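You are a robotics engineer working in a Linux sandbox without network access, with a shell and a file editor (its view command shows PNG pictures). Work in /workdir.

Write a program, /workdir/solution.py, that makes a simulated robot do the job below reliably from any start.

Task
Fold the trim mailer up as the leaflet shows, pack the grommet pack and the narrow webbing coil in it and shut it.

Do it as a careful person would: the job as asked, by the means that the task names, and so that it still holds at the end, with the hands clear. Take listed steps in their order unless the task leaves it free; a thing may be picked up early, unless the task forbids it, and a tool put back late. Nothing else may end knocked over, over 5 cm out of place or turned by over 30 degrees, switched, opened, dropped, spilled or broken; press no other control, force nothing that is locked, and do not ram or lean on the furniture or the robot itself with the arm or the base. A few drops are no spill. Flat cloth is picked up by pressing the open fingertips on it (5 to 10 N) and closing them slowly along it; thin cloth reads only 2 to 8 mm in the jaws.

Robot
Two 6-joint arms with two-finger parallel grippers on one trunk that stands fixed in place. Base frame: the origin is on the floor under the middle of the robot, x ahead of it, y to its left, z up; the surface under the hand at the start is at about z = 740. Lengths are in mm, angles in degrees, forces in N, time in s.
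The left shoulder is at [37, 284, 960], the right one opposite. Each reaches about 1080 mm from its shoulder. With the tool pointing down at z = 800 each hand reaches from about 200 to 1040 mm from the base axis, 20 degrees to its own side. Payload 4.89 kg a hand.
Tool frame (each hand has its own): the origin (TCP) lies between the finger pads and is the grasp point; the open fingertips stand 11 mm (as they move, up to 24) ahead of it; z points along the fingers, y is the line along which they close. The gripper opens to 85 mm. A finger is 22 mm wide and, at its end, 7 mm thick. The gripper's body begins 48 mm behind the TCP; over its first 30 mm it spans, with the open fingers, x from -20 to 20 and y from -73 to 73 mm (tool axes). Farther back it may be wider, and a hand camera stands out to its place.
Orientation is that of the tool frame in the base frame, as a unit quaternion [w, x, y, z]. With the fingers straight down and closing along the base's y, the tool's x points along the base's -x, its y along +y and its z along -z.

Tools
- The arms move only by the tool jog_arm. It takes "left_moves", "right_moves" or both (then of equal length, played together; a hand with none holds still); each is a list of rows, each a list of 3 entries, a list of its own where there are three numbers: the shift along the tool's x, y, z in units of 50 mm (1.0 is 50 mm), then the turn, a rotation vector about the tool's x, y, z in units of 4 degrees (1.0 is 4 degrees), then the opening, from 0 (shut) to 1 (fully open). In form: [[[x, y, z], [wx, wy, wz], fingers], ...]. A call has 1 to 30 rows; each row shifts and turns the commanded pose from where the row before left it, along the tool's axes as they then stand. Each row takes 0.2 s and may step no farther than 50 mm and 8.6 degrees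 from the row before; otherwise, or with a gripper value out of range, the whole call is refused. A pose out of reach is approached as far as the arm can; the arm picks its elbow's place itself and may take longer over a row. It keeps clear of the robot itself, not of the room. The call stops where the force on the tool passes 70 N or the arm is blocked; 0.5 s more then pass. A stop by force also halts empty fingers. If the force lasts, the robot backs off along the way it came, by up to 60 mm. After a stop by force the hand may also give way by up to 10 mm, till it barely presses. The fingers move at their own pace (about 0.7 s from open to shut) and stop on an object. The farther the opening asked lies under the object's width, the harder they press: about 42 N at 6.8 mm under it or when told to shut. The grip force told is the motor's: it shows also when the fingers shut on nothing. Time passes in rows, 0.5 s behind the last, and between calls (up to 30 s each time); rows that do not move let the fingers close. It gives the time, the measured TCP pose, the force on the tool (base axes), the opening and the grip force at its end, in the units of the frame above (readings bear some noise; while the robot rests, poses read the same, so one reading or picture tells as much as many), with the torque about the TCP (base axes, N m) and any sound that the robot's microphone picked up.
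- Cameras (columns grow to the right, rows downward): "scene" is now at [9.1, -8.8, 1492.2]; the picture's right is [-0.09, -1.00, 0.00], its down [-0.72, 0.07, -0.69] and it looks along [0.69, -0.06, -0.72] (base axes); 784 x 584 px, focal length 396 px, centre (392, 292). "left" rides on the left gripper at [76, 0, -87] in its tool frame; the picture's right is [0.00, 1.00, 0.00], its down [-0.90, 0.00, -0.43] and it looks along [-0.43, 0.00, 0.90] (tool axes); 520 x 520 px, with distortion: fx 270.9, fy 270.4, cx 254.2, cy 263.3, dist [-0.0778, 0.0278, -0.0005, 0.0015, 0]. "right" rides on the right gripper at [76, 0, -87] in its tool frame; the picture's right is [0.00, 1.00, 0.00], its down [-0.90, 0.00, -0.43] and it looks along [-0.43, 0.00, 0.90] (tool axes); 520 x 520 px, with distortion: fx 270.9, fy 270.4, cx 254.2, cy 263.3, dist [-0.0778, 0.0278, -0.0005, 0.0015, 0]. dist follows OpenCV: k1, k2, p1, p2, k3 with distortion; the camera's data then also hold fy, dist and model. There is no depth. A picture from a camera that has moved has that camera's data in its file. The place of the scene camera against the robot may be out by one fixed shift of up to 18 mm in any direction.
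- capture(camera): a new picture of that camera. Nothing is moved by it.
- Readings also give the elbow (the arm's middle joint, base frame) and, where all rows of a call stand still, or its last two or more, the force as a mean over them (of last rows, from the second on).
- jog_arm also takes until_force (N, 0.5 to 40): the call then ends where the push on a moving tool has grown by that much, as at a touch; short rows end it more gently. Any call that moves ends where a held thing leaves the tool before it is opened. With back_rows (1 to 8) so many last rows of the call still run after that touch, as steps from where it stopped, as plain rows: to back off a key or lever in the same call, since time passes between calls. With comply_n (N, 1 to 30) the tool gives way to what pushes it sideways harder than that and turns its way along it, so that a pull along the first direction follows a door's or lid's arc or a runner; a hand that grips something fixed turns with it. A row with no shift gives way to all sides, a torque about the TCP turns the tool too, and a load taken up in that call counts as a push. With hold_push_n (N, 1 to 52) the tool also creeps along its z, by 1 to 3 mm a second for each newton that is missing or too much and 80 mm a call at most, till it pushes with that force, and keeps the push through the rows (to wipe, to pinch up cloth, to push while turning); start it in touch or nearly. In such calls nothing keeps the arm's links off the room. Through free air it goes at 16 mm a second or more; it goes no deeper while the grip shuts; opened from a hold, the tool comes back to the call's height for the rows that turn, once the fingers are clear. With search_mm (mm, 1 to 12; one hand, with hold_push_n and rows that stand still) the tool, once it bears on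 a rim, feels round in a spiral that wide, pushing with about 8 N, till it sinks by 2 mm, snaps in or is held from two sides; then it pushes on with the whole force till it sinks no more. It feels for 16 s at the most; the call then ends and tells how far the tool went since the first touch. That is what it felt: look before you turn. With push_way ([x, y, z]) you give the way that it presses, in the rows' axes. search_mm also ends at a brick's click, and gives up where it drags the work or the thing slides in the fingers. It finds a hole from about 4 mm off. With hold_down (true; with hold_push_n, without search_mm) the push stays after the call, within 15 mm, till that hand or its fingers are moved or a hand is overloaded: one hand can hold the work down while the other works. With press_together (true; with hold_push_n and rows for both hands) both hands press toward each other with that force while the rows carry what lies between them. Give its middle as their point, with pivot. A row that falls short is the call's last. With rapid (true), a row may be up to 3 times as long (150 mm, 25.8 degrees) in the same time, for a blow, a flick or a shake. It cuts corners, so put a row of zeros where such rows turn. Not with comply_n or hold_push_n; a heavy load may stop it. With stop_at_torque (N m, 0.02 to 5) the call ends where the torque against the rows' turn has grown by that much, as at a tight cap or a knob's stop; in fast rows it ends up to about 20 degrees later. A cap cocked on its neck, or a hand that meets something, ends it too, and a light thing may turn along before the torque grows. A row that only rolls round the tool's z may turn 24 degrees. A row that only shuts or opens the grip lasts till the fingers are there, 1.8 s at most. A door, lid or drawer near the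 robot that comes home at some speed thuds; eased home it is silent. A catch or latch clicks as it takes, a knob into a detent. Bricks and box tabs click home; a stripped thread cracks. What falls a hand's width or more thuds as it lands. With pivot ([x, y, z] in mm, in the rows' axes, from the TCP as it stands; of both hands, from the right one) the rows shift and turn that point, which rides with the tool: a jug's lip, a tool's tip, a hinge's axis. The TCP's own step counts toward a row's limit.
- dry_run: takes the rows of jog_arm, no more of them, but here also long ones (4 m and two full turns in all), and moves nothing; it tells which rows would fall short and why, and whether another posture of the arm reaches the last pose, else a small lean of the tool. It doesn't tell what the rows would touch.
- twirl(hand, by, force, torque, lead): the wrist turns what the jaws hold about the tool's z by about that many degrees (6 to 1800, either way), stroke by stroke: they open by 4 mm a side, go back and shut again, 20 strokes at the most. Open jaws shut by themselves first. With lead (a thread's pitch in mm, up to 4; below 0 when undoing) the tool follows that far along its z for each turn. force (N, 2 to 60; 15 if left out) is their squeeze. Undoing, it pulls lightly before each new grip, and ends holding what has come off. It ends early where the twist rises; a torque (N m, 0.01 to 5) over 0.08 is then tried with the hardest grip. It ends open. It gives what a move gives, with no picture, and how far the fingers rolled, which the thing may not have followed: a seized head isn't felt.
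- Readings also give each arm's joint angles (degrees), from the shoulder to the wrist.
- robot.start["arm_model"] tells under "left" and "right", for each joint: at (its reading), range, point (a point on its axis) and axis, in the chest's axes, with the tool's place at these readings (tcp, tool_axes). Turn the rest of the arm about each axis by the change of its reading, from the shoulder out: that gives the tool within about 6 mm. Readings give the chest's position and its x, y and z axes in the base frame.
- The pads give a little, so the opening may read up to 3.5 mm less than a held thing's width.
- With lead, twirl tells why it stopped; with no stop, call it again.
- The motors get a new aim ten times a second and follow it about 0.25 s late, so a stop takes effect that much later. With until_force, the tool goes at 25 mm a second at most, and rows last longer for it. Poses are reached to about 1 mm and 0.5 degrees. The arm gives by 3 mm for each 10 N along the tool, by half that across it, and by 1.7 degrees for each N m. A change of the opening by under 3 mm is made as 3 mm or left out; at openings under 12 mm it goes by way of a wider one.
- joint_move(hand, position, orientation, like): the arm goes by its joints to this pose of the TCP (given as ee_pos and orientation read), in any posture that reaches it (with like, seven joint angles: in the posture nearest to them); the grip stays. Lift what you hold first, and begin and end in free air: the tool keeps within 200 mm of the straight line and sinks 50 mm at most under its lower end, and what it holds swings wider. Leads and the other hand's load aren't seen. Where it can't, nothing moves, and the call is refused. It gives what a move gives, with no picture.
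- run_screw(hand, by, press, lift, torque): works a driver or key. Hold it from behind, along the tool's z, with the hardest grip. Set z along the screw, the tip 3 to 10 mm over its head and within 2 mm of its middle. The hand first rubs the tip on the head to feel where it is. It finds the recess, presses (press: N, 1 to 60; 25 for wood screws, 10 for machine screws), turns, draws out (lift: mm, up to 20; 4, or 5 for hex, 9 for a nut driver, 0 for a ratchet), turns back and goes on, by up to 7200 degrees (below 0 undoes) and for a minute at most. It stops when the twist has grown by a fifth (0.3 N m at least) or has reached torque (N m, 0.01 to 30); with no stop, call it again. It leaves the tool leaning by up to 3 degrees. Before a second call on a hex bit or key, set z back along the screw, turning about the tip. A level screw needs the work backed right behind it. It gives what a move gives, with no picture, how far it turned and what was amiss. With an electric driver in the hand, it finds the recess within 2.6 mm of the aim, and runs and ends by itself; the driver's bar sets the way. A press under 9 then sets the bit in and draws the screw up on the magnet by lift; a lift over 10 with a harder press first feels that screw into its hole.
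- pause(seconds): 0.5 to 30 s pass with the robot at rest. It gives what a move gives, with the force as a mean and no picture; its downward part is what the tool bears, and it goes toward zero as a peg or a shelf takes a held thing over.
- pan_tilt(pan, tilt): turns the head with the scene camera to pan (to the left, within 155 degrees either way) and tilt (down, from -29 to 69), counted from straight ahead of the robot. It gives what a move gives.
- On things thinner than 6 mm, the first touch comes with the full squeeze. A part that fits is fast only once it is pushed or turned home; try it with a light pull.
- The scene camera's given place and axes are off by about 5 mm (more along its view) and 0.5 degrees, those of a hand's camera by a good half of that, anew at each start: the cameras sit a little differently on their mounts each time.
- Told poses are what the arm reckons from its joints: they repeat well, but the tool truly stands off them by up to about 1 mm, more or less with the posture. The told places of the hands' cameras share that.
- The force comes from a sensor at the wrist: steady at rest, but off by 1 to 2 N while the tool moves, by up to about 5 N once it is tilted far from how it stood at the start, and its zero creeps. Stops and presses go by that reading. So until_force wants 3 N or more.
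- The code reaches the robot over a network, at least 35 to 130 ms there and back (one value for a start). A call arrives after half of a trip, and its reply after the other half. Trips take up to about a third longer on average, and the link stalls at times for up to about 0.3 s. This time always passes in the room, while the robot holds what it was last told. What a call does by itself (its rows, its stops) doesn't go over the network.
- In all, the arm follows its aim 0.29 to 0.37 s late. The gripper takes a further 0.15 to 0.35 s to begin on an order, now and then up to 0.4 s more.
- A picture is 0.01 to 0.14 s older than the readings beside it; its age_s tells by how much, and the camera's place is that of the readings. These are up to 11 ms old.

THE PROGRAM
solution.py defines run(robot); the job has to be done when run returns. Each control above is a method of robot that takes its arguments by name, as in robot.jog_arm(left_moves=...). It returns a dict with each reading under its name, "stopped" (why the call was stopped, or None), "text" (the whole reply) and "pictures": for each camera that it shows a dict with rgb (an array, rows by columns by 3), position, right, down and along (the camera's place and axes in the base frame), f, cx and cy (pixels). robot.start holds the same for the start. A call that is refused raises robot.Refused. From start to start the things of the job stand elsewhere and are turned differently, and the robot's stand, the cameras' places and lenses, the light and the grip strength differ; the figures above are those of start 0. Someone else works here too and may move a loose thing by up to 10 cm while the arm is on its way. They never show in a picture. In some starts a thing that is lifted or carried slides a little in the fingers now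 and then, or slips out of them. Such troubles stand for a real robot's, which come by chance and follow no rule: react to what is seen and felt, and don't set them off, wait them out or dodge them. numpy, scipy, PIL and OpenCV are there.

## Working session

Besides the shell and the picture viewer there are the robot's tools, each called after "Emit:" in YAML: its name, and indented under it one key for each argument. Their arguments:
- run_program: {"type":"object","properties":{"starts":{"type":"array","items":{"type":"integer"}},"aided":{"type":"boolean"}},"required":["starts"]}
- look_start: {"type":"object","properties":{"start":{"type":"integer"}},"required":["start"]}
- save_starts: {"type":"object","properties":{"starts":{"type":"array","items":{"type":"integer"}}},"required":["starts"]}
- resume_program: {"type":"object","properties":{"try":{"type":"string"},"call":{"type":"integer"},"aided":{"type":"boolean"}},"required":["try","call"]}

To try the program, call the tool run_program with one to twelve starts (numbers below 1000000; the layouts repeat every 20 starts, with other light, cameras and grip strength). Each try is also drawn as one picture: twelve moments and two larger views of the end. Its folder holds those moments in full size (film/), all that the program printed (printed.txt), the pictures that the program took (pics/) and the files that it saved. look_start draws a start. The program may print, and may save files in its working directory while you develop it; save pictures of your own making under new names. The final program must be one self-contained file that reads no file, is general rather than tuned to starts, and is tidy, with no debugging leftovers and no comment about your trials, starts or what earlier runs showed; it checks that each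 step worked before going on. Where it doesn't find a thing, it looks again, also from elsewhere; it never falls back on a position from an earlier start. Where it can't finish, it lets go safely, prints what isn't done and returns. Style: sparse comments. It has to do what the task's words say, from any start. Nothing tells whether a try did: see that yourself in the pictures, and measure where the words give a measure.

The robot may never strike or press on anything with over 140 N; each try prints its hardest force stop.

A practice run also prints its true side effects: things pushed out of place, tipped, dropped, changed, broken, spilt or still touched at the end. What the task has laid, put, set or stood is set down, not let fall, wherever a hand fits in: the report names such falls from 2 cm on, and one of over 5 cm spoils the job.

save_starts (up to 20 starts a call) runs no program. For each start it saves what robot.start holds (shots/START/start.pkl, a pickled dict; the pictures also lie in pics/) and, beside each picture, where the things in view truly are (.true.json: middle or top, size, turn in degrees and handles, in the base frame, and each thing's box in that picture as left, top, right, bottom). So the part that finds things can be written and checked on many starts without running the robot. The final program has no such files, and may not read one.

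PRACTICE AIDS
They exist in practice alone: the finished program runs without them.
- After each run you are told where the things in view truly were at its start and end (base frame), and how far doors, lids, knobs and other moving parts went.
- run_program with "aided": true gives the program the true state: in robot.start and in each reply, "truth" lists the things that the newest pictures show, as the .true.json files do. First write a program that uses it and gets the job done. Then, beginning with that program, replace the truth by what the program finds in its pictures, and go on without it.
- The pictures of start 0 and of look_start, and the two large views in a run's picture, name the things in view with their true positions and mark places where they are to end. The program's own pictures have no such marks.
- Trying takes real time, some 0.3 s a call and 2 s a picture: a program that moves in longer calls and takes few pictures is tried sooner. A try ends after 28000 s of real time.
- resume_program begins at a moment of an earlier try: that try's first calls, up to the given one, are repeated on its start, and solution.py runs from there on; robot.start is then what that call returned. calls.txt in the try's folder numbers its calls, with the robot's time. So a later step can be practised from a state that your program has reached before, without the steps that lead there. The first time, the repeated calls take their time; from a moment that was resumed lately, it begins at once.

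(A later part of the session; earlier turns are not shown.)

View /workdir/z.png

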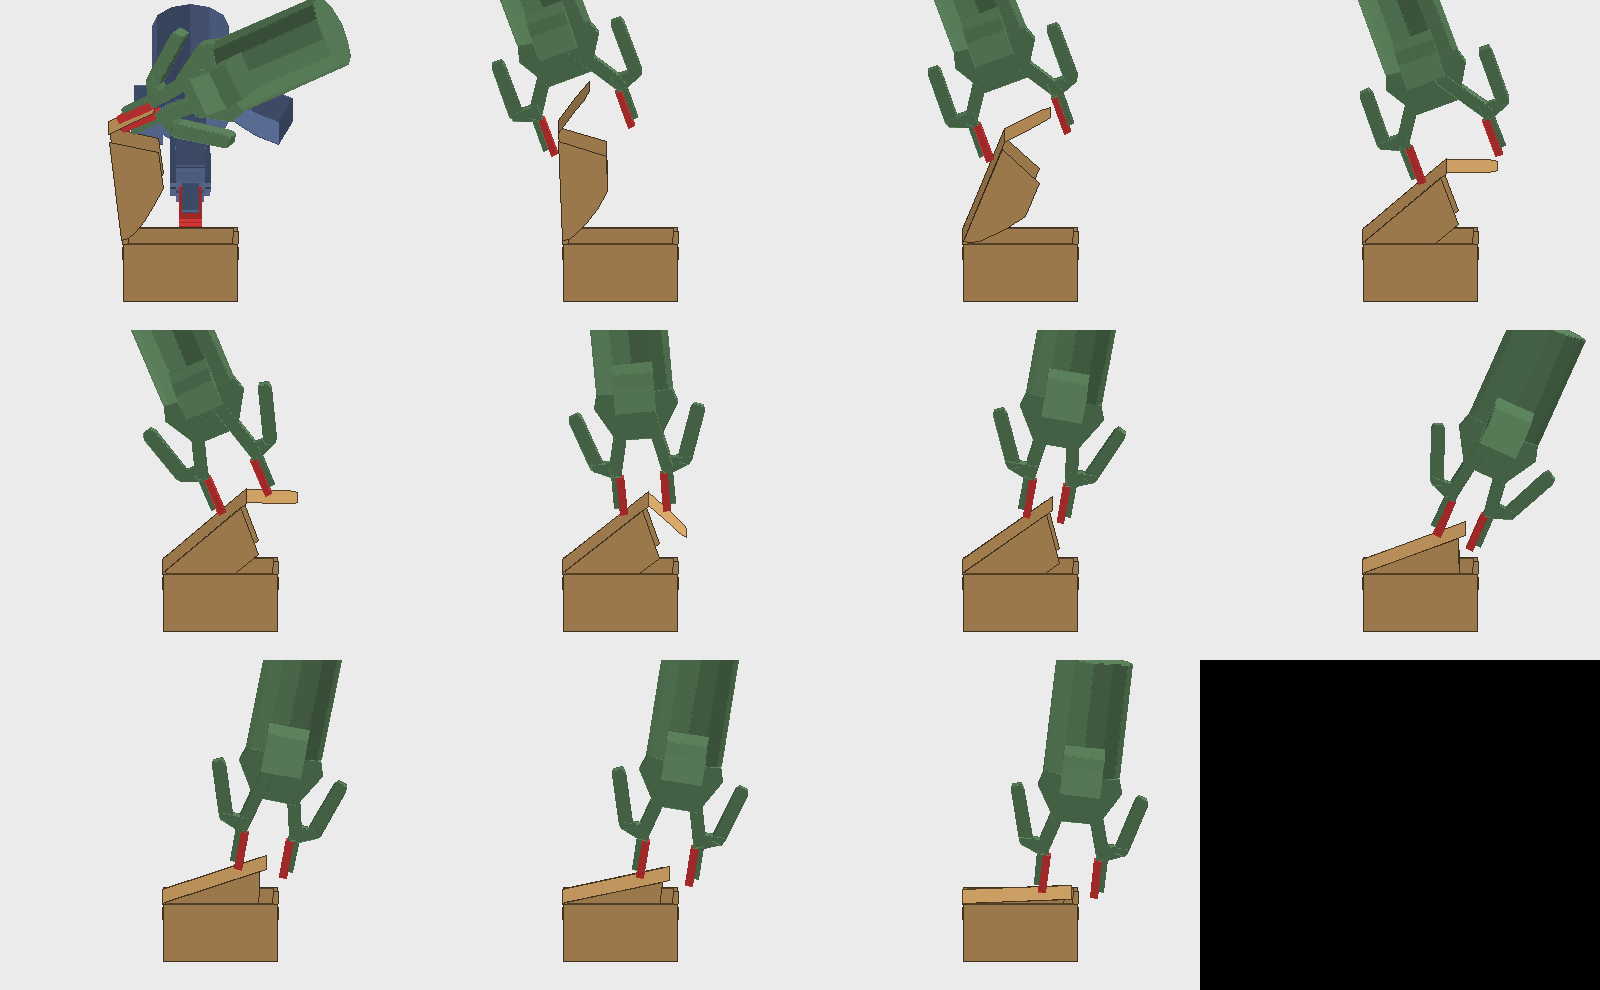

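```bash
cd /workdir; ls; wc -l src/* dev/*; cat src/a_geom.py src/c_rig.py
```

```text
__pycache__
all.png
dev
pics
runs
shots
solution.py
src
start0
z.png
z2.png
  167 src/a_geom.py
  199 src/b_sight.py
  127 src/c_rig.py
  153 src/d_job.py
  223 src/e_fold.py
   81 src/g_shut.py
    6 dev/build.sh
   18 dev/e1.py
   76 dev/lib0.py
  141 dev/model.py
   18 dev/p1.py
   10 dev/p2.py
    7 dev/t1.py
   20 dev/t2.py
    4 dev/t3.py
   10 dev/t4.py
    9 dev/t5.py
   21 dev/t6.py
   26 dev/t7.py
   10 dev/t8.py
   32 dev/tail.py
   21 dev/v.py
   16 dev/vis0.py
 1395 total
"""Folds a roll-end mailer from its flat blank, packs two articles in it and shuts it."""
from collections import Counter, namedtuple

import cv2
import numpy as np
from scipy.optimize import least_squares
from scipy.spatial.transform import Rotation

LEFT, RIGHT = -1, 1
SIDES = {LEFT: 'left', RIGHT: 'right'}
UP = np.array([0., 0., 1.])
OPEN = 85.
CARD = 2.8


class Failure(Exception):
    pass


def vec(*a):
    return np.array(a, float)


def unit(a):
    a = np.asarray(a, float)
    return a / np.linalg.norm(a)


def sind(a):
    return np.sin(np.radians(a))


def cosd(a):
    return np.cos(np.radians(a))


def wrap(a, period=360.):
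    return (a + period / 2) % period - period / 2


def sweep(start, end, step):
    return np.linspace(start, end, int(abs(end - start) / step - 1e-6) + 2)[1:]


def spin(axis, angle):
    return Rotation.from_rotvec(unit(axis) * np.radians(angle)).as_matrix()


def turn_between(a, b):
    return Rotation.from_matrix(a.T @ b).as_rotvec()


def heading(angle):
    return vec(cosd(angle), sind(angle), 0)


def attitude(lean=(1, 0), tilt=0., camera=(0, -1)):
    """Tool axes, the wrist leaning by tilt toward lean and the camera on the side named."""
    upright = np.column_stack([unit([*camera, 0]), np.cross(-UP, unit([*camera, 0])), -UP])
    return spin(np.cross(UP, [*lean, 0]), tilt) @ upright


def leaning(side, tilt, toward=0., roll=None):
    """The wrist leaning out to one side, swung toward the back by toward; the camera in front."""
    roll = toward if roll is None else roll
    return attitude((side * cosd(toward), sind(toward)), tilt, (side * sind(roll), -cosd(roll)))


def tip_reach(gap):
    """How far the fingertips stand ahead of the TCP."""
    return np.sqrt(57.5 ** 2 - (gap / 2 - 5.7) ** 2) - 33.


class Pose(namedtuple('Pose', 'tcp rot gap')):
    def shifted(self, shift):
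        return self._replace(tcp=self.tcp + shift)

    def tip(self, finger=0):
        return self.tcp + self.rot @ [0, finger * self.gap / 2, tip_reach(self.gap)]


class Frame:
    """A place on the bench. For the mailer: u to the right, v toward the lid, z up from the bench."""

    def __init__(self, origin, yaw):
        self.origin, self.yaw = np.array(origin, float), wrap(yaw)
        self.axes = spin(UP, yaw)

    def point(self, p):
        return self.origin + np.asarray(p, float) @ self.axes.T

    def local(self, p):
        return (np.asarray(p, float) - self.origin) @ self.axes

    def pose(self, tip, rot, gap=0., finger=0):
        """The pose that puts the point between the fingertips, or the tip of one pad, at tip."""
        rot = self.axes @ rot
        return Pose(self.point(tip) - rot @ [0, finger * gap / 2, tip_reach(gap)], rot, gap)


# The die cut: each panel's parent, a point and the way of its crease, and its outline.
WALL_V, LID_V, TUCK_V = 56.4, 114., 223.8
OUTER_U, TOP_U, INNER_U, END_U, EAR_U, WING_U = 93.4, 151.3, 158.1, 212., 89.9, 81.9


def mirrored(half):
    return half + [(-u, v) for u, v in half[::-1]]


def die_cut():
    panels = {
        'base': (None, None, None, mirrored([(OUTER_U, -WALL_V), (OUTER_U, WALL_V)])),
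        'front': ('base', (0, -WALL_V), (-1, 0), mirrored(
            [(EAR_U, -WALL_V), (EAR_U, -113), (10.5, -113), (9, -107.5), (4.5, -103.5)])),
        'back': ('base', (0, WALL_V), (1, 0), mirrored([(EAR_U, WALL_V), (EAR_U, LID_V)])),
        'lid': ('back', (0, LID_V), (1, 0), mirrored([(WING_U, LID_V), (WING_U, TUCK_V)])),
        'tuck': ('lid', (0, TUCK_V), (1, 0), mirrored(
            [(76.5, TUCK_V), (76.5, 254), (74, 264), (66, 272), (56, 275)])),
    }
    ear = [(EAR_U, 59), (137, 59), (141, 63), (141, 95.5), (116, 109), (EAR_U, 111)]
    for s in (LEFT, RIGHT):
        def add(name, parent, u, outline):
            panels[name, s] = (parent, (s * u, 0), (0, -s), [(s * a, b) for a, b in outline])
        add('front ear', 'front', EAR_U, [(u, -v) for u, v in ear])
        add('back ear', 'back', EAR_U, ear)
        add('outer', 'base', OUTER_U, [(OUTER_U, -57), (TOP_U, -57), (TOP_U, 57), (OUTER_U, 57)])
        add('top', ('outer', s), TOP_U, [(TOP_U, -53), (INNER_U, -53), (INNER_U, 53), (TOP_U, 53)])
        add('inner', ('top', s), INNER_U, [
            (INNER_U, -53), (END_U, -49.8), (END_U, -40), (215, -38), (215, -21), (END_U, -19),
            (END_U, 19), (215, 21), (215, 38), (END_U, 40), (END_U, 49.8), (INNER_U, 53)])
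        add('wing', 'lid', WING_U, [(WING_U, 116.5), (89, 118), (97, 123), (107, 133), (118, 147),
                                    (129.5, 164), (129.5, 200), (WING_U, 216.5)])
    return panels


PANELS = die_cut()


def fold(angles):
    """For each panel the turn and shift that take its flat place to its folded one."""
    placed = {}
    for name, (parent, point, way, _) in PANELS.items():
        if parent is None:
            placed[name] = np.eye(3), vec(0, 0, CARD / 2)
            continue
        rot, shift = placed[parent]
        bend, point = spin([*way, 0], angles.get(name, 0.)), vec(*point, 0)
        placed[name] = rot @ bend, shift + rot @ (point - bend @ point)
    return placed


def outlines(angles):
    return {name: np.pad(PANELS[name][3], ((0, 0), (0, 1))) @ rot.T + shift
            for name, (rot, shift) in fold(angles).items()}


def spot_on(panel, spot, angles):
    """Where a point of the flat blank lies once folded, and how its panel is turned."""
    rot, shift = fold(angles)[panel]
    return rot @ vec(*spot, 0) + shift, rot


def standoff(rot, normal, finger=0):
    """How far from a face the tip of one pad, or of both when shut, is as the finger touches it."""
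    corners = [(x * a, y * b, z) for x, y, z in ((11, 7, 0), (7.5, 12.5, -7), (11, 7, -10))
               for a in (1, -1) for b in ((0, finger) if finger else (1, -1))]
    return -(corners @ rot.T @ normal).min()


# ---------------------------------------------------------------- the robot

DOWN = np.diag([-1., 1., -1.])


def split_turn(rot):
    """The tool's lean off the vertical, and its roll away from camera-toward-the-robot."""
    axis = np.cross(-UP, rot[:, 2])
    lean = axis / max(np.linalg.norm(axis), 1e-9) * np.arccos(np.clip(-rot[2, 2], -1, 1))
    level = Rotation.from_rotvec(-lean).as_matrix() @ rot
    return np.r_[lean, np.arctan2(-level[1, 0], -level[0, 0])]


def join_turn(turn):
    return Rotation.from_rotvec(turn[:3]).as_matrix() @ spin(UP, np.degrees(turn[3])) @ DOWN


def glide(start, goal, step):
    """Poses along a straight line; the wrist never rolls round by the far side."""
    a, b = split_turn(start.rot), split_turn(goal.rot)
    count = int(max(np.linalg.norm(goal.tcp - start.tcp) / step - 1e-6, 0)) + 1
    while True:
        poses = [Pose(start.tcp + (goal.tcp - start.tcp) * t, join_turn(a + (b - a) * t), goal.gap)
                 for t in np.linspace(0, 1, count + 1)]
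        if all(np.linalg.norm(turn_between(p.rot, q.rot)) < np.radians(8.4) for p, q in zip(poses, poses[1:])):
            return poses[1:]
        count += 1


class Rig:
    def __init__(self, robot):
        self.robot, self.reading = robot, robot.start
        self.mounts = {name: np.zeros(6) for name in ('scene', 'left', 'right')}
        self.aim = {side: self.pose(side) for side in SIDES}
        self.zero = {side: np.zeros(3) for side in SIDES}
        self.clicks = 0

    def read(self, side, what):
        return np.array(self.reading[f'{SIDES[side]}_{what}'], float)

    def pose(self, side):
        rot = Rotation.from_quat(np.roll(self.read(side, 'orientation'), -1)).as_matrix()
        return Pose(self.read(side, 'ee_pos'), rot, float(np.clip(self.read(side, 'width'), 0, OPEN)))

    def width(self, side):
        return float(self.read(side, 'width'))

    def force(self, side):
        return self.read(side, 'wrist_force') - self.zero[side]

    def tare(self, side):
        self.zero[side] = self.read(side, 'wrist_force')

    def rebase(self, side):
        self.aim[side] = self.pose(side)._replace(gap=self.aim[side].gap)

    def wait(self, seconds):
        while seconds > 0:
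            self.reading = self.robot.pause(seconds=float(np.clip(seconds, .5, 30)))
            seconds -= 30

    def look(self, camera):
        name = SIDES.get(camera, camera)
        return View(name, self.robot.capture(camera=name)['pictures'][name], self.mounts[name])

    def play(self, paths, **options):
        """Runs one row for each pose. Returns why the robot stopped early, if it did."""
        length = max(map(len, paths.values()))
        paths = {side: path + path[-1:] * (length - len(path)) for side, path in paths.items()}
        for first in range(0, length, 30):
            moves = {}
            for side, path in paths.items():
                rows = moves[SIDES[side] + '_moves'] = []
                for pose in path[first:first + 30]:
                    last, self.aim[side] = self.aim[side], pose
                    rows.append([((pose.tcp - last.tcp) @ last.rot / 50).tolist(),
                                 (np.degrees(turn_between(last.rot, pose.rot)) / 4).tolist(),
                                 float(np.clip(pose.gap / OPEN, 0, 1))])
            self.reading = self.robot.jog_arm(**moves, **options)
            self.clicks += self.reading['text'].count('click')
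            if self.reading['stopped']:
                for side in paths:
                    self.rebase(side)
                return self.reading['stopped']
        return None

    def path(self, side, poses, step):
        ends = [self.aim[side], *poses]
        return [pose for a, b in zip(ends, ends[1:]) for pose in glide(a, b, step)]

    def push(self, side, *poses, step=12., **options):
        """A move in touch with the work."""
        return self.play({side: self.path(side, poses, step)}, **options)

    def travel(self, goals, step=48.):
        """A move of one hand or both through free air."""
        stopped = self.play({side: self.path(side, poses, step) for side, poses in goals.items()})
        if stopped and 'left the tool' in stopped:
            stopped = self.play({side: self.path(side, poses, step) for side, poses in goals.items()})
        for side, poses in goals.items():
            self.rebase(side)
            self.tare(side)
            if stopped or np.linalg.norm(self.aim[side].tcp - poses[-1].tcp) > 20:
                raise Failure(f'the {SIDES[side]} hand did not get where it was sent ({stopped})')

    def move(self, side, *poses, step=48.):
        self.travel({side: poses}, step)

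    def grip(self, side, gap):
        self.play({side: [self.aim[side]._replace(gap=gap)]})
        return self.width(side)

    def feel(self, side, shift, step=2., newtons=4.):
        """Moves on until something is touched."""
        return bool(self.push(side, self.aim[side].shifted(shift), step=step, until_force=newtons))

    def bear(self, side, load, slack=3., tries=3):
        """Leans on what the fingers touch with this force, by the arm's own give."""
        for _ in range(tries):
            missing = load + self.force(side)
            if np.linalg.norm(missing) < slack:
                break
            rot = self.aim[side].rot
            self.push(side, self.aim[side].shifted(rot @ (missing @ rot * [.2, .2, .33])), step=4.)
        return -self.force(side) @ unit(load)
```

```bash
cd /workdir; cat src/b_sight.py src/d_job.py
```

```text
# ---------------------------------------------------------------- pictures

class View:
    """One picture. mount corrects the camera's told place: a shift and a turn in its own axes."""

    def __init__(self, name, shot, mount):
        self.name, self.mount = name, mount
        self.rgb = np.asarray(shot['rgb'])[..., :3].astype(np.float32)
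        self.place = np.array(shot['position'], float)
        self.axes = Rotation.from_matrix(np.column_stack(
            [shot['right'], shot['down'], shot['along']])).as_matrix()
        self.focal = vec(shot['f'], shot.get('fy') or shot['f'])
        self.centre = vec(shot['cx'], shot['cy'])
        self.dist = np.zeros(5) if shot.get('dist') is None else np.array(shot['dist'], float)
        self.warmth = self.rgb[..., 0] - self.rgb[..., 2]
        red, green, blue = cv2.split(cv2.GaussianBlur(self.rgb, (0, 0), .7))
        hue, sat, val = cv2.split(cv2.cvtColor(cv2.merge([red, green, blue]) / 255, cv2.COLOR_RGB2HSV))
        self.bench = (hue > 170) & (hue < 250) & (sat > .05) & (val > .2)
        self.dark = val < .2
        pack = (hue < 70) & (hue + 22 * sat > 57.5) & (hue > 42) & (sat > .22) & (val > .35)
        coil = ((hue > 350) | (hue < 29)) & (sat > .58) & (val > .28)
        card = (hue > 22) & (hue < 50) & (sat > .17) & (val > .25) & ~pack & ~coil
        self.masks = {'card': card, 'pack': pack, 'coil': coil}

    def eye(self):
        return self.place + self.axes @ self.mount[:3]

    def project(self, points):
        axes = self.axes @ Rotation.from_rotvec(np.radians(self.mount[3:])).as_matrix()
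        seen = (np.asarray(points, float) - self.eye()) @ axes
        depth = np.maximum(seen[..., 2], 20.)
        x, y = np.clip(seen[..., 0] / depth, -3, 3), np.clip(seen[..., 1] / depth, -3, 3)
        k1, k2, p1, p2, k3 = self.dist
        r = x * x + y * y
        gain = 1 + r * (k1 + r * (k2 + r * k3))
        bent = np.stack([x * gain + 2 * p1 * x * y + p2 * (r + 2 * x * x),
                         y * gain + 2 * p2 * x * y + p1 * (r + 2 * y * y)], -1)
        return self.centre + self.focal * bent

    def inside(self, pixels, margin=0):
        size = vec(*self.warmth.shape[::-1])
        return ((pixels >= margin) & (pixels <= size - 1 - margin)).all(-1)

    def sample(self, image, pixels):
        where = pixels.astype(np.float32).reshape(len(pixels), -1, 2)
        return cv2.remap(image.astype(np.float32), where, None, cv2.INTER_LINEAR).reshape(pixels.shape[:-1])

    def chart(self, image, xs, ys, z):
        """The image laid onto a level plane; rows run along x, columns along y."""
        grid = np.stack(np.broadcast_arrays(xs[:, None], ys[None, :], z), -1)
        return self.sample(image, self.project(grid))

    def paint(self, solids):
        mask = np.zeros(self.warmth.shape, np.uint8)
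        for top, bottom in solids:
            a, b = (np.round(self.project(face) * 8).astype(np.int32) for face in (top, bottom))
            sides = np.stack([a, np.roll(a, 1, 0), np.roll(b, 1, 0), b], 1)
            for face in [a, b, *sides]:
                cv2.fillPoly(mask, [face], 1, shift=3)
        return mask


def densify(outline, step):
    """Points along a closed outline, with the way it runs at each, clear of its corners."""
    points, ways = [], []
    for a, b in zip(np.array(outline, float), np.roll(np.array(outline, float), -1, 0)):
        n = int(np.linalg.norm(b - a) / step)
        points += [a + (b - a) * (k + .5) / n for k in range(n)]
        ways += [unit(b - a)] * n
    return np.pad(points, ((0, 0), (0, 1))), np.pad(ways, ((0, 0), (0, 1)))


RIMS = {name: densify(panel[3], 5.) for name, panel in PANELS.items()}
RIM_PANEL = [name for name, (points, _) in RIMS.items() for _ in points]


def card_rims(frame, angles):
    """Points on the middle of every card edge, with the edge's way and the panel's normal."""
    points, ways, normals = [], [], []
    for name, (rot, shift) in fold(angles).items():
        points.append(RIMS[name][0] @ rot.T + shift)
        ways.append(RIMS[name][1] @ rot.T)
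        normals.append(np.tile(rot[:, 2], (len(points[-1]), 1)))
    return frame.point(np.vstack(points)), np.vstack(ways) @ frame.axes.T, np.vstack(normals) @ frame.axes.T


def card_solids(frame, angles):
    placed = fold(angles)
    return [tuple(frame.point(outline + s * CARD / 2 * placed[name][0][:, 2]) for s in (1, -1))
            for name, outline in outlines(angles).items()]


def find_edges(view, pixels, outward, reach):
    """Along each outward line, where the warm card gives way to the blue bench."""
    steps = np.arange(-reach - 3, reach + 3.01, .5)
    line = pixels[:, None] + outward[:, None] * steps[None, :, None]
    warmth = view.sample(view.warmth, line)
    bench, card = view.sample(view.bench, line), view.sample(view.masks['card'], line)
    drop = (warmth[:, 4:-8] - warmth[:, 8:-4]) * (bench[:, 12:] > .5) * (card[:, :-12] > .5)
    best = np.argmax(drop * (1 - .3 * np.abs(steps[6:-6]) / reach), 1)
    rows = np.arange(len(pixels))
    window = warmth[rows[:, None], best[:, None] + np.arange(13)]
    high, low = window[:, :2].mean(1), window[:, -2:].mean(1)
    share = np.clip((window - low[:, None]) / np.maximum(high - low, 1)[:, None], 0, 1)
    return steps[best] - .25 + share.sum(1) / 2, (drop[rows, best] > 15) & (high - low > 30)


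def match_outline(view, frame, angles, reach):
    """Pairs the model's outline against the bench with the one in the picture."""
    points, ways, normals = card_rims(frame, angles)
    middle = view.project(points)
    along = view.project(points + ways) - middle
    across = along[:, ::-1] * [1, -1] / np.maximum(np.linalg.norm(along, axis=1), 1e-6)[:, None]
    model = view.paint(card_solids(frame, angles))
    thick = ((view.project(points + normals * CARD / 2) - middle) * across).sum(1)
    clear = np.abs(thick)[:, None] + 2.
    covered = [view.sample(model, middle + s * across * clear) > .5 for s in (1, -1)]
    side = np.where(covered[0], -1, 1)
    face, outward = np.where(thick * side > 0, CARD / 2, -CARD / 2), across * side[:, None]
    pixels = view.project(points + normals * face[:, None])
    keep = np.flatnonzero((covered[0] != covered[1]) & view.inside(pixels, 5)
                          & (view.sample(model, pixels + 4 * outward) < .5))
    if not len(keep):
        return keep, face[keep], outward[keep], pixels[keep]
    offset, found = find_edges(view, pixels[keep], outward[keep], reach)
    keep = keep[found]
    return keep, face[keep], outward[keep], pixels[keep] + outward[keep] * offset[found, None]


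def fit_card(views, frame, angles, loose=(), calibrate=(), reaches=(10, 5, 3)):
    """Fits the mailer's place, the loose creases and the named cameras' mounts to the pictures.

    Returns the frame, the angles and, for each panel, how many edge points agree.
    """
    mounts = list({view.name: view.mount for view in views if view.name in calibrate}.values())
    start = np.concatenate([frame.origin[:2], [frame.yaw], [angles.get(n, 0.) for n in loose], *mounts])
    spread = np.concatenate([[30, 30, 10], [20] * len(loose), [3, 3, 6, .4, .4, .4] * len(mounts)])
    prior = np.where(np.arange(len(start)) < 3 + len(loose), start, 0.)

    def state(x):
        for k, mount in enumerate(mounts):
            mount[:] = x[3 + len(loose) + 6 * k:][:6]
        return Frame([x[0], x[1], frame.origin[2]], x[2]), {**angles, **dict(zip(loose, x[3:]))}

    def misses(x, matches):
        points, _, normals = card_rims(*state(x))
        return np.concatenate([
            ((view.project(points[keep] + normals[keep] * face[:, None]) - found) * outward).sum(1)
            for view, (keep, face, outward, found) in zip(views, matches)])

    x = start
    for reach in reaches:
        matches = [match_outline(view, *state(x), reach) for view in views]
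        x = least_squares(lambda y: np.r_[misses(y, matches), (y - prior) / spread], x, loss='soft_l1',
                          f_scale=reach / 6, x_scale=spread, max_nfev=12).x
    good = np.concatenate([match[0] for match in matches])[np.abs(misses(x, matches)) < 1.3]
    return (*state(x), Counter(RIM_PANEL[k] for k in good))


def search_blank(view, z):
    """The rough place of the flat blank, at any turn."""
    cell = 4.
    xs, ys = np.arange(200, 1400, cell), np.arange(-800, 800, cell)
    votes = view.chart(view.masks['card'], xs, ys, z) - view.chart(view.bench, xs, ys, z)
    best = (-np.inf,)
    for yaw in range(0, 360, 4):
        shape = np.zeros((161, 161), np.uint8)
        for outline in outlines({}).values():
            corners = (outline @ spin(UP, yaw).T)[:, 1::-1] / cell + 80
            cv2.fillPoly(shape, [np.round(corners).astype(np.int32)], 1)
        ring = cv2.dilate(shape, np.ones((13, 13), np.uint8)) - shape
        pattern = (shape / shape.sum() - ring / ring.sum()).astype(np.float32)
        _, score, _, (col, row) = cv2.minMaxLoc(cv2.matchTemplate(votes, pattern, cv2.TM_CCORR))
        best = max(best, (score / 2, xs[row + 80], ys[col + 80], yaw))
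    return Frame([best[1], best[2], z], best[3]), best[0]


def find_bench_edge(view, blank):
    """The near edge of the bench top, as a frame on it with v pointing inward."""
    xs, ys, z = np.arange(380., 760.), np.arange(-400., 401., 6.), blank.origin[2]
    warmth, bench = view.chart(view.warmth, xs, ys, z), view.chart(view.bench, xs, ys, z) > .5
    if bench.sum() < 500:
        return None
    blue = (bench & (warmth < np.median(warmth[bench]) / 2)).astype(np.float32)
    hidden = cv2.dilate(view.paint(card_solids(blank, {})) | view.dark, np.ones((9, 9), np.uint8))
    other = (1 - blue) * view.chart(1 - hidden, xs, ys, z)
    before, after = cv2.blur(other, (1, 21))[:-22], cv2.blur(blue, (1, 21))[22:]
    rows = np.argmax(before + after, 0)
    sure = (before + after).max(0) > 1.8
    x, y = xs[rows[sure] + 11], ys[sure]
    if len(x) < 15:
        return None
    near = np.percentile(x, 30)
    line = least_squares(lambda p: p[0] + p[1] * y - x, [near, 0.], loss='cauchy', f_scale=2.)
    if (np.abs(line.fun) < 4).sum() < 15:
        return None
    return Frame([line.x[0], 0, z], -90 - np.degrees(np.arctan(line.x[1])))


# ---------------------------------------------------------------- the job

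BENCH_Z = 740.
BENCH_DEPTH = 390.
OVERHANG = 32.
SETTLE = 8.
BLANK = np.vstack(list(outlines({}).values()))
NOOK = vec(141, 57, 0)

Flap = namedtuple('Flap', 'panel spot outward crease gap')


def rolled(angle):
    """The fingers straight down, the camera turned this far from the front toward the right."""
    return attitude(camera=(sind(angle), -cosd(angle)))


def in_reach(side, point, slack=0.):
    return np.hypot(point[0] - 60, point[1] + side * 420) < 880 + slack


class Job:
    def __init__(self, robot):
        self.rig = Rig(robot)
        self.box = self.bench = None
        self.angles, self.level = {}, {}

    def rest_pose(self, side):
        return Frame([430, 0, BENCH_Z], -90).pose((side * 450, 0, 270), rolled(0), OPEN)

    def find_blank(self):
        rig = self.rig
        for pan, tilt in ((0, 46), (0, 46), (12, 50), (-12, 42)):
            rig.reading = rig.robot.pan_tilt(pan=pan, tilt=tilt)
            view = rig.look('scene')
            frame, score = search_blank(view, BENCH_Z)
            if score > .65:
                self.box = fit_card([view], frame, {}, reaches=(6, 4, 3))[0]
                return
            rig.travel({side: [self.rest_pose(side)] for side in SIDES})
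        raise Failure('the blank was not found')

    def view_blank(self, roll, height):
        middle = self.box.point((0, 30, 0))
        over = Frame([min(middle[0], 740), np.clip(middle[1], -120, 120), middle[2]], -90)
        self.rig.travel({side: [over.pose((side * 140, 0, height), attitude(
            (side, 0), 12, (side * sind(roll), -cosd(roll))))] for side in SIDES})
        return [self.rig.look(side) for side in SIDES]

    def survey_blank(self):
        """Looks at the flat blank from above and notes where it and the bench edge are."""
        for roll, height in ((-15, 190), (-15, 230), (20, 260)):
            views = self.view_blank(roll, height)
            frame, score = max((search_blank(view, self.box.origin[2]) for view in views), key=lambda f: f[1])
            frame, _, support = fit_card(views, frame, {}, calibrate=SIDES.values())
            for view in views:
                self.bench = self.bench or find_bench_edge(view, frame)
            if score > .4 and sum(support.values()) > 180:
                self.box = frame
                if self.bench:
                    return views
            else:
                self.find_blank()
        raise Failure('the blank was not seen clearly from above')

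    def work_place(self):
        return Frame(self.bench.point((0, 113 - OVERHANG, 0)), self.bench.yaw)

    def blank_way(self, turn):
        """The blank's places as it turns and goes to the front edge, clear of the back of the bench."""
        def home(yaw):
            depths = (BLANK @ spin(UP, yaw - self.bench.yaw).T)[:, 1]
            return vec(0, min(-OVERHANG - depths.min(), BENCH_DEPTH - depths.max(), 135), 0)
        away = self.bench.local(self.box.origin) - home(self.box.yaw)
        count = int(max(abs(turn) / 6, np.linalg.norm(away) / 12, 2)) + 1
        return [Frame(self.bench.point(home(self.box.yaw + turn * t) + away * (1 - t) ** 2), self.box.yaw + turn * t)
                for t in np.linspace(0, 1, count + 1)]

    def plan_shift(self):
        """Picks two opposite nooks of the blank, one for each hand, and the way they can take it."""
        wanted, plans = wrap(self.bench.yaw - self.box.yaw), []
        for signs in ((1, 1, 0), (1, -1, 0), (-1, 1, 0), (-1, -1, 0)):
            nooks = {side: side * NOOK * signs for side in SIDES}
            slant = wrap(self.box.yaw + 90 + np.degrees(np.arctan2(*nooks[RIGHT][1::-1])))
            turn = np.clip(slant + wanted, -72, 72) - slant
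            way = self.blank_way(turn)
            if abs(slant) < 75 and abs(turn) > min(abs(wanted), 15) - 1e-3 and all(
                    in_reach(side, place.point(nooks[side] * 1.15)) for side in SIDES for place in way):
                plans.append((abs(turn) - abs(slant + turn / 2) / 100, nooks, way, turn))
        return max(plans, key=lambda plan: plan[0])[1:] if plans else None

    def touch_down(self, side, pose, *before):
        self.rig.move(side, *before, pose.shifted(6 * UP))
        if not self.rig.feel(side, -14 * UP):
            raise Failure('the fingers touched nothing where they were to press')

    def draw_nearer(self):
        """Slides the blank toward the robot under a fingertip."""
        rig, side = self.rig, RIGHT if self.box.origin[1] < 0 else LEFT
        pose = Frame(self.box.origin, -90).pose((0, 0, CARD), attitude((0, -1), 25))
        rig.move(-side, self.rest_pose(-side))
        self.touch_down(side, pose, pose.shifted(60 * UP))
        rig.bear(side, -9 * UP, tries=1)
        pull = 110 * unit(self.work_place().origin - self.box.origin)
        rig.push(side, rig.aim[side].shifted(pull), step=10.)
        rig.move(side, rig.aim[side].shifted(40 * UP))
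        self.box = Frame(self.box.origin + .6 * pull, self.box.yaw)

    def shift_blank(self, nooks, way, turn):
        """Steers the blank between two fingertips set on the bench beside it."""
        rig = self.rig
        quarter = round(wrap(self.bench.yaw - self.box.yaw - turn / 2) / 90)
        half = vec(11, 7, 0) if quarter % 2 else vec(7, 11, 0)

        def pose(side, place, play, z):
            tip = nooks[side] + np.sign(nooks[side]) * (half + play)
            return place.pose(tip + (z - place.origin[2]) * UP, rolled(90 * quarter))
        z = self.box.origin[2]
        rig.travel({side: [pose(side, way[0], 8, z + height) for height in (70, 7)] for side in SIDES})
        for side in SIDES:
            on_bench = self.bench.local(rig.aim[side].tip())[1] > 10
            if side not in self.level and on_bench and rig.feel(side, -14 * UP):
                self.level[side] = rig.pose(side).tip()[2]
        if not self.level:
            raise Failure('the bench top was not felt')
        self.bench.origin[2] = z = min(self.level.values())
        low = {side: min(self.level.get(side, z), z + 1.5) + .5 for side in SIDES}
        rig.play({side: rig.path(side, [pose(side, way[0], 8, low[side])]
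                                 + [pose(side, place, 1.5, low[side]) for place in way], 50.) for side in SIDES})
        rig.travel({side: [pose(side, way[-1], 4, z + height) for height in (2, 40)] for side in SIDES})
        self.box = Frame([*way[-1].origin[:2], z], way[-1].yaw)

    def line_up(self):
        """Brings the blank square to the front edge of the bench, its front wall overhanging."""
        for _ in range(8):
            views = self.survey_blank()
            off = self.work_place().local(self.box.origin)
            if self.level and abs(off[0]) < 20 and abs(off[1]) < 6 and abs(wrap(self.box.yaw - self.bench.yaw)) < 3:
                return self.calibrate(views + self.view_blank(80, 170))
            plan = self.plan_shift()
            if plan:
                self.shift_blank(*plan)
            else:
                self.draw_nearer()
        raise Failure('the blank could not be lined up')

    def calibrate(self, views):
        """The flat blank, seen from several sides, tells how each hand's camera truly sits."""
        self.box, _, support = fit_card(views, self.box, {}, calibrate=SIDES.values())
        if sum(support.values()) < 300:
            raise Failure('the cameras could not be set by the blank')
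```

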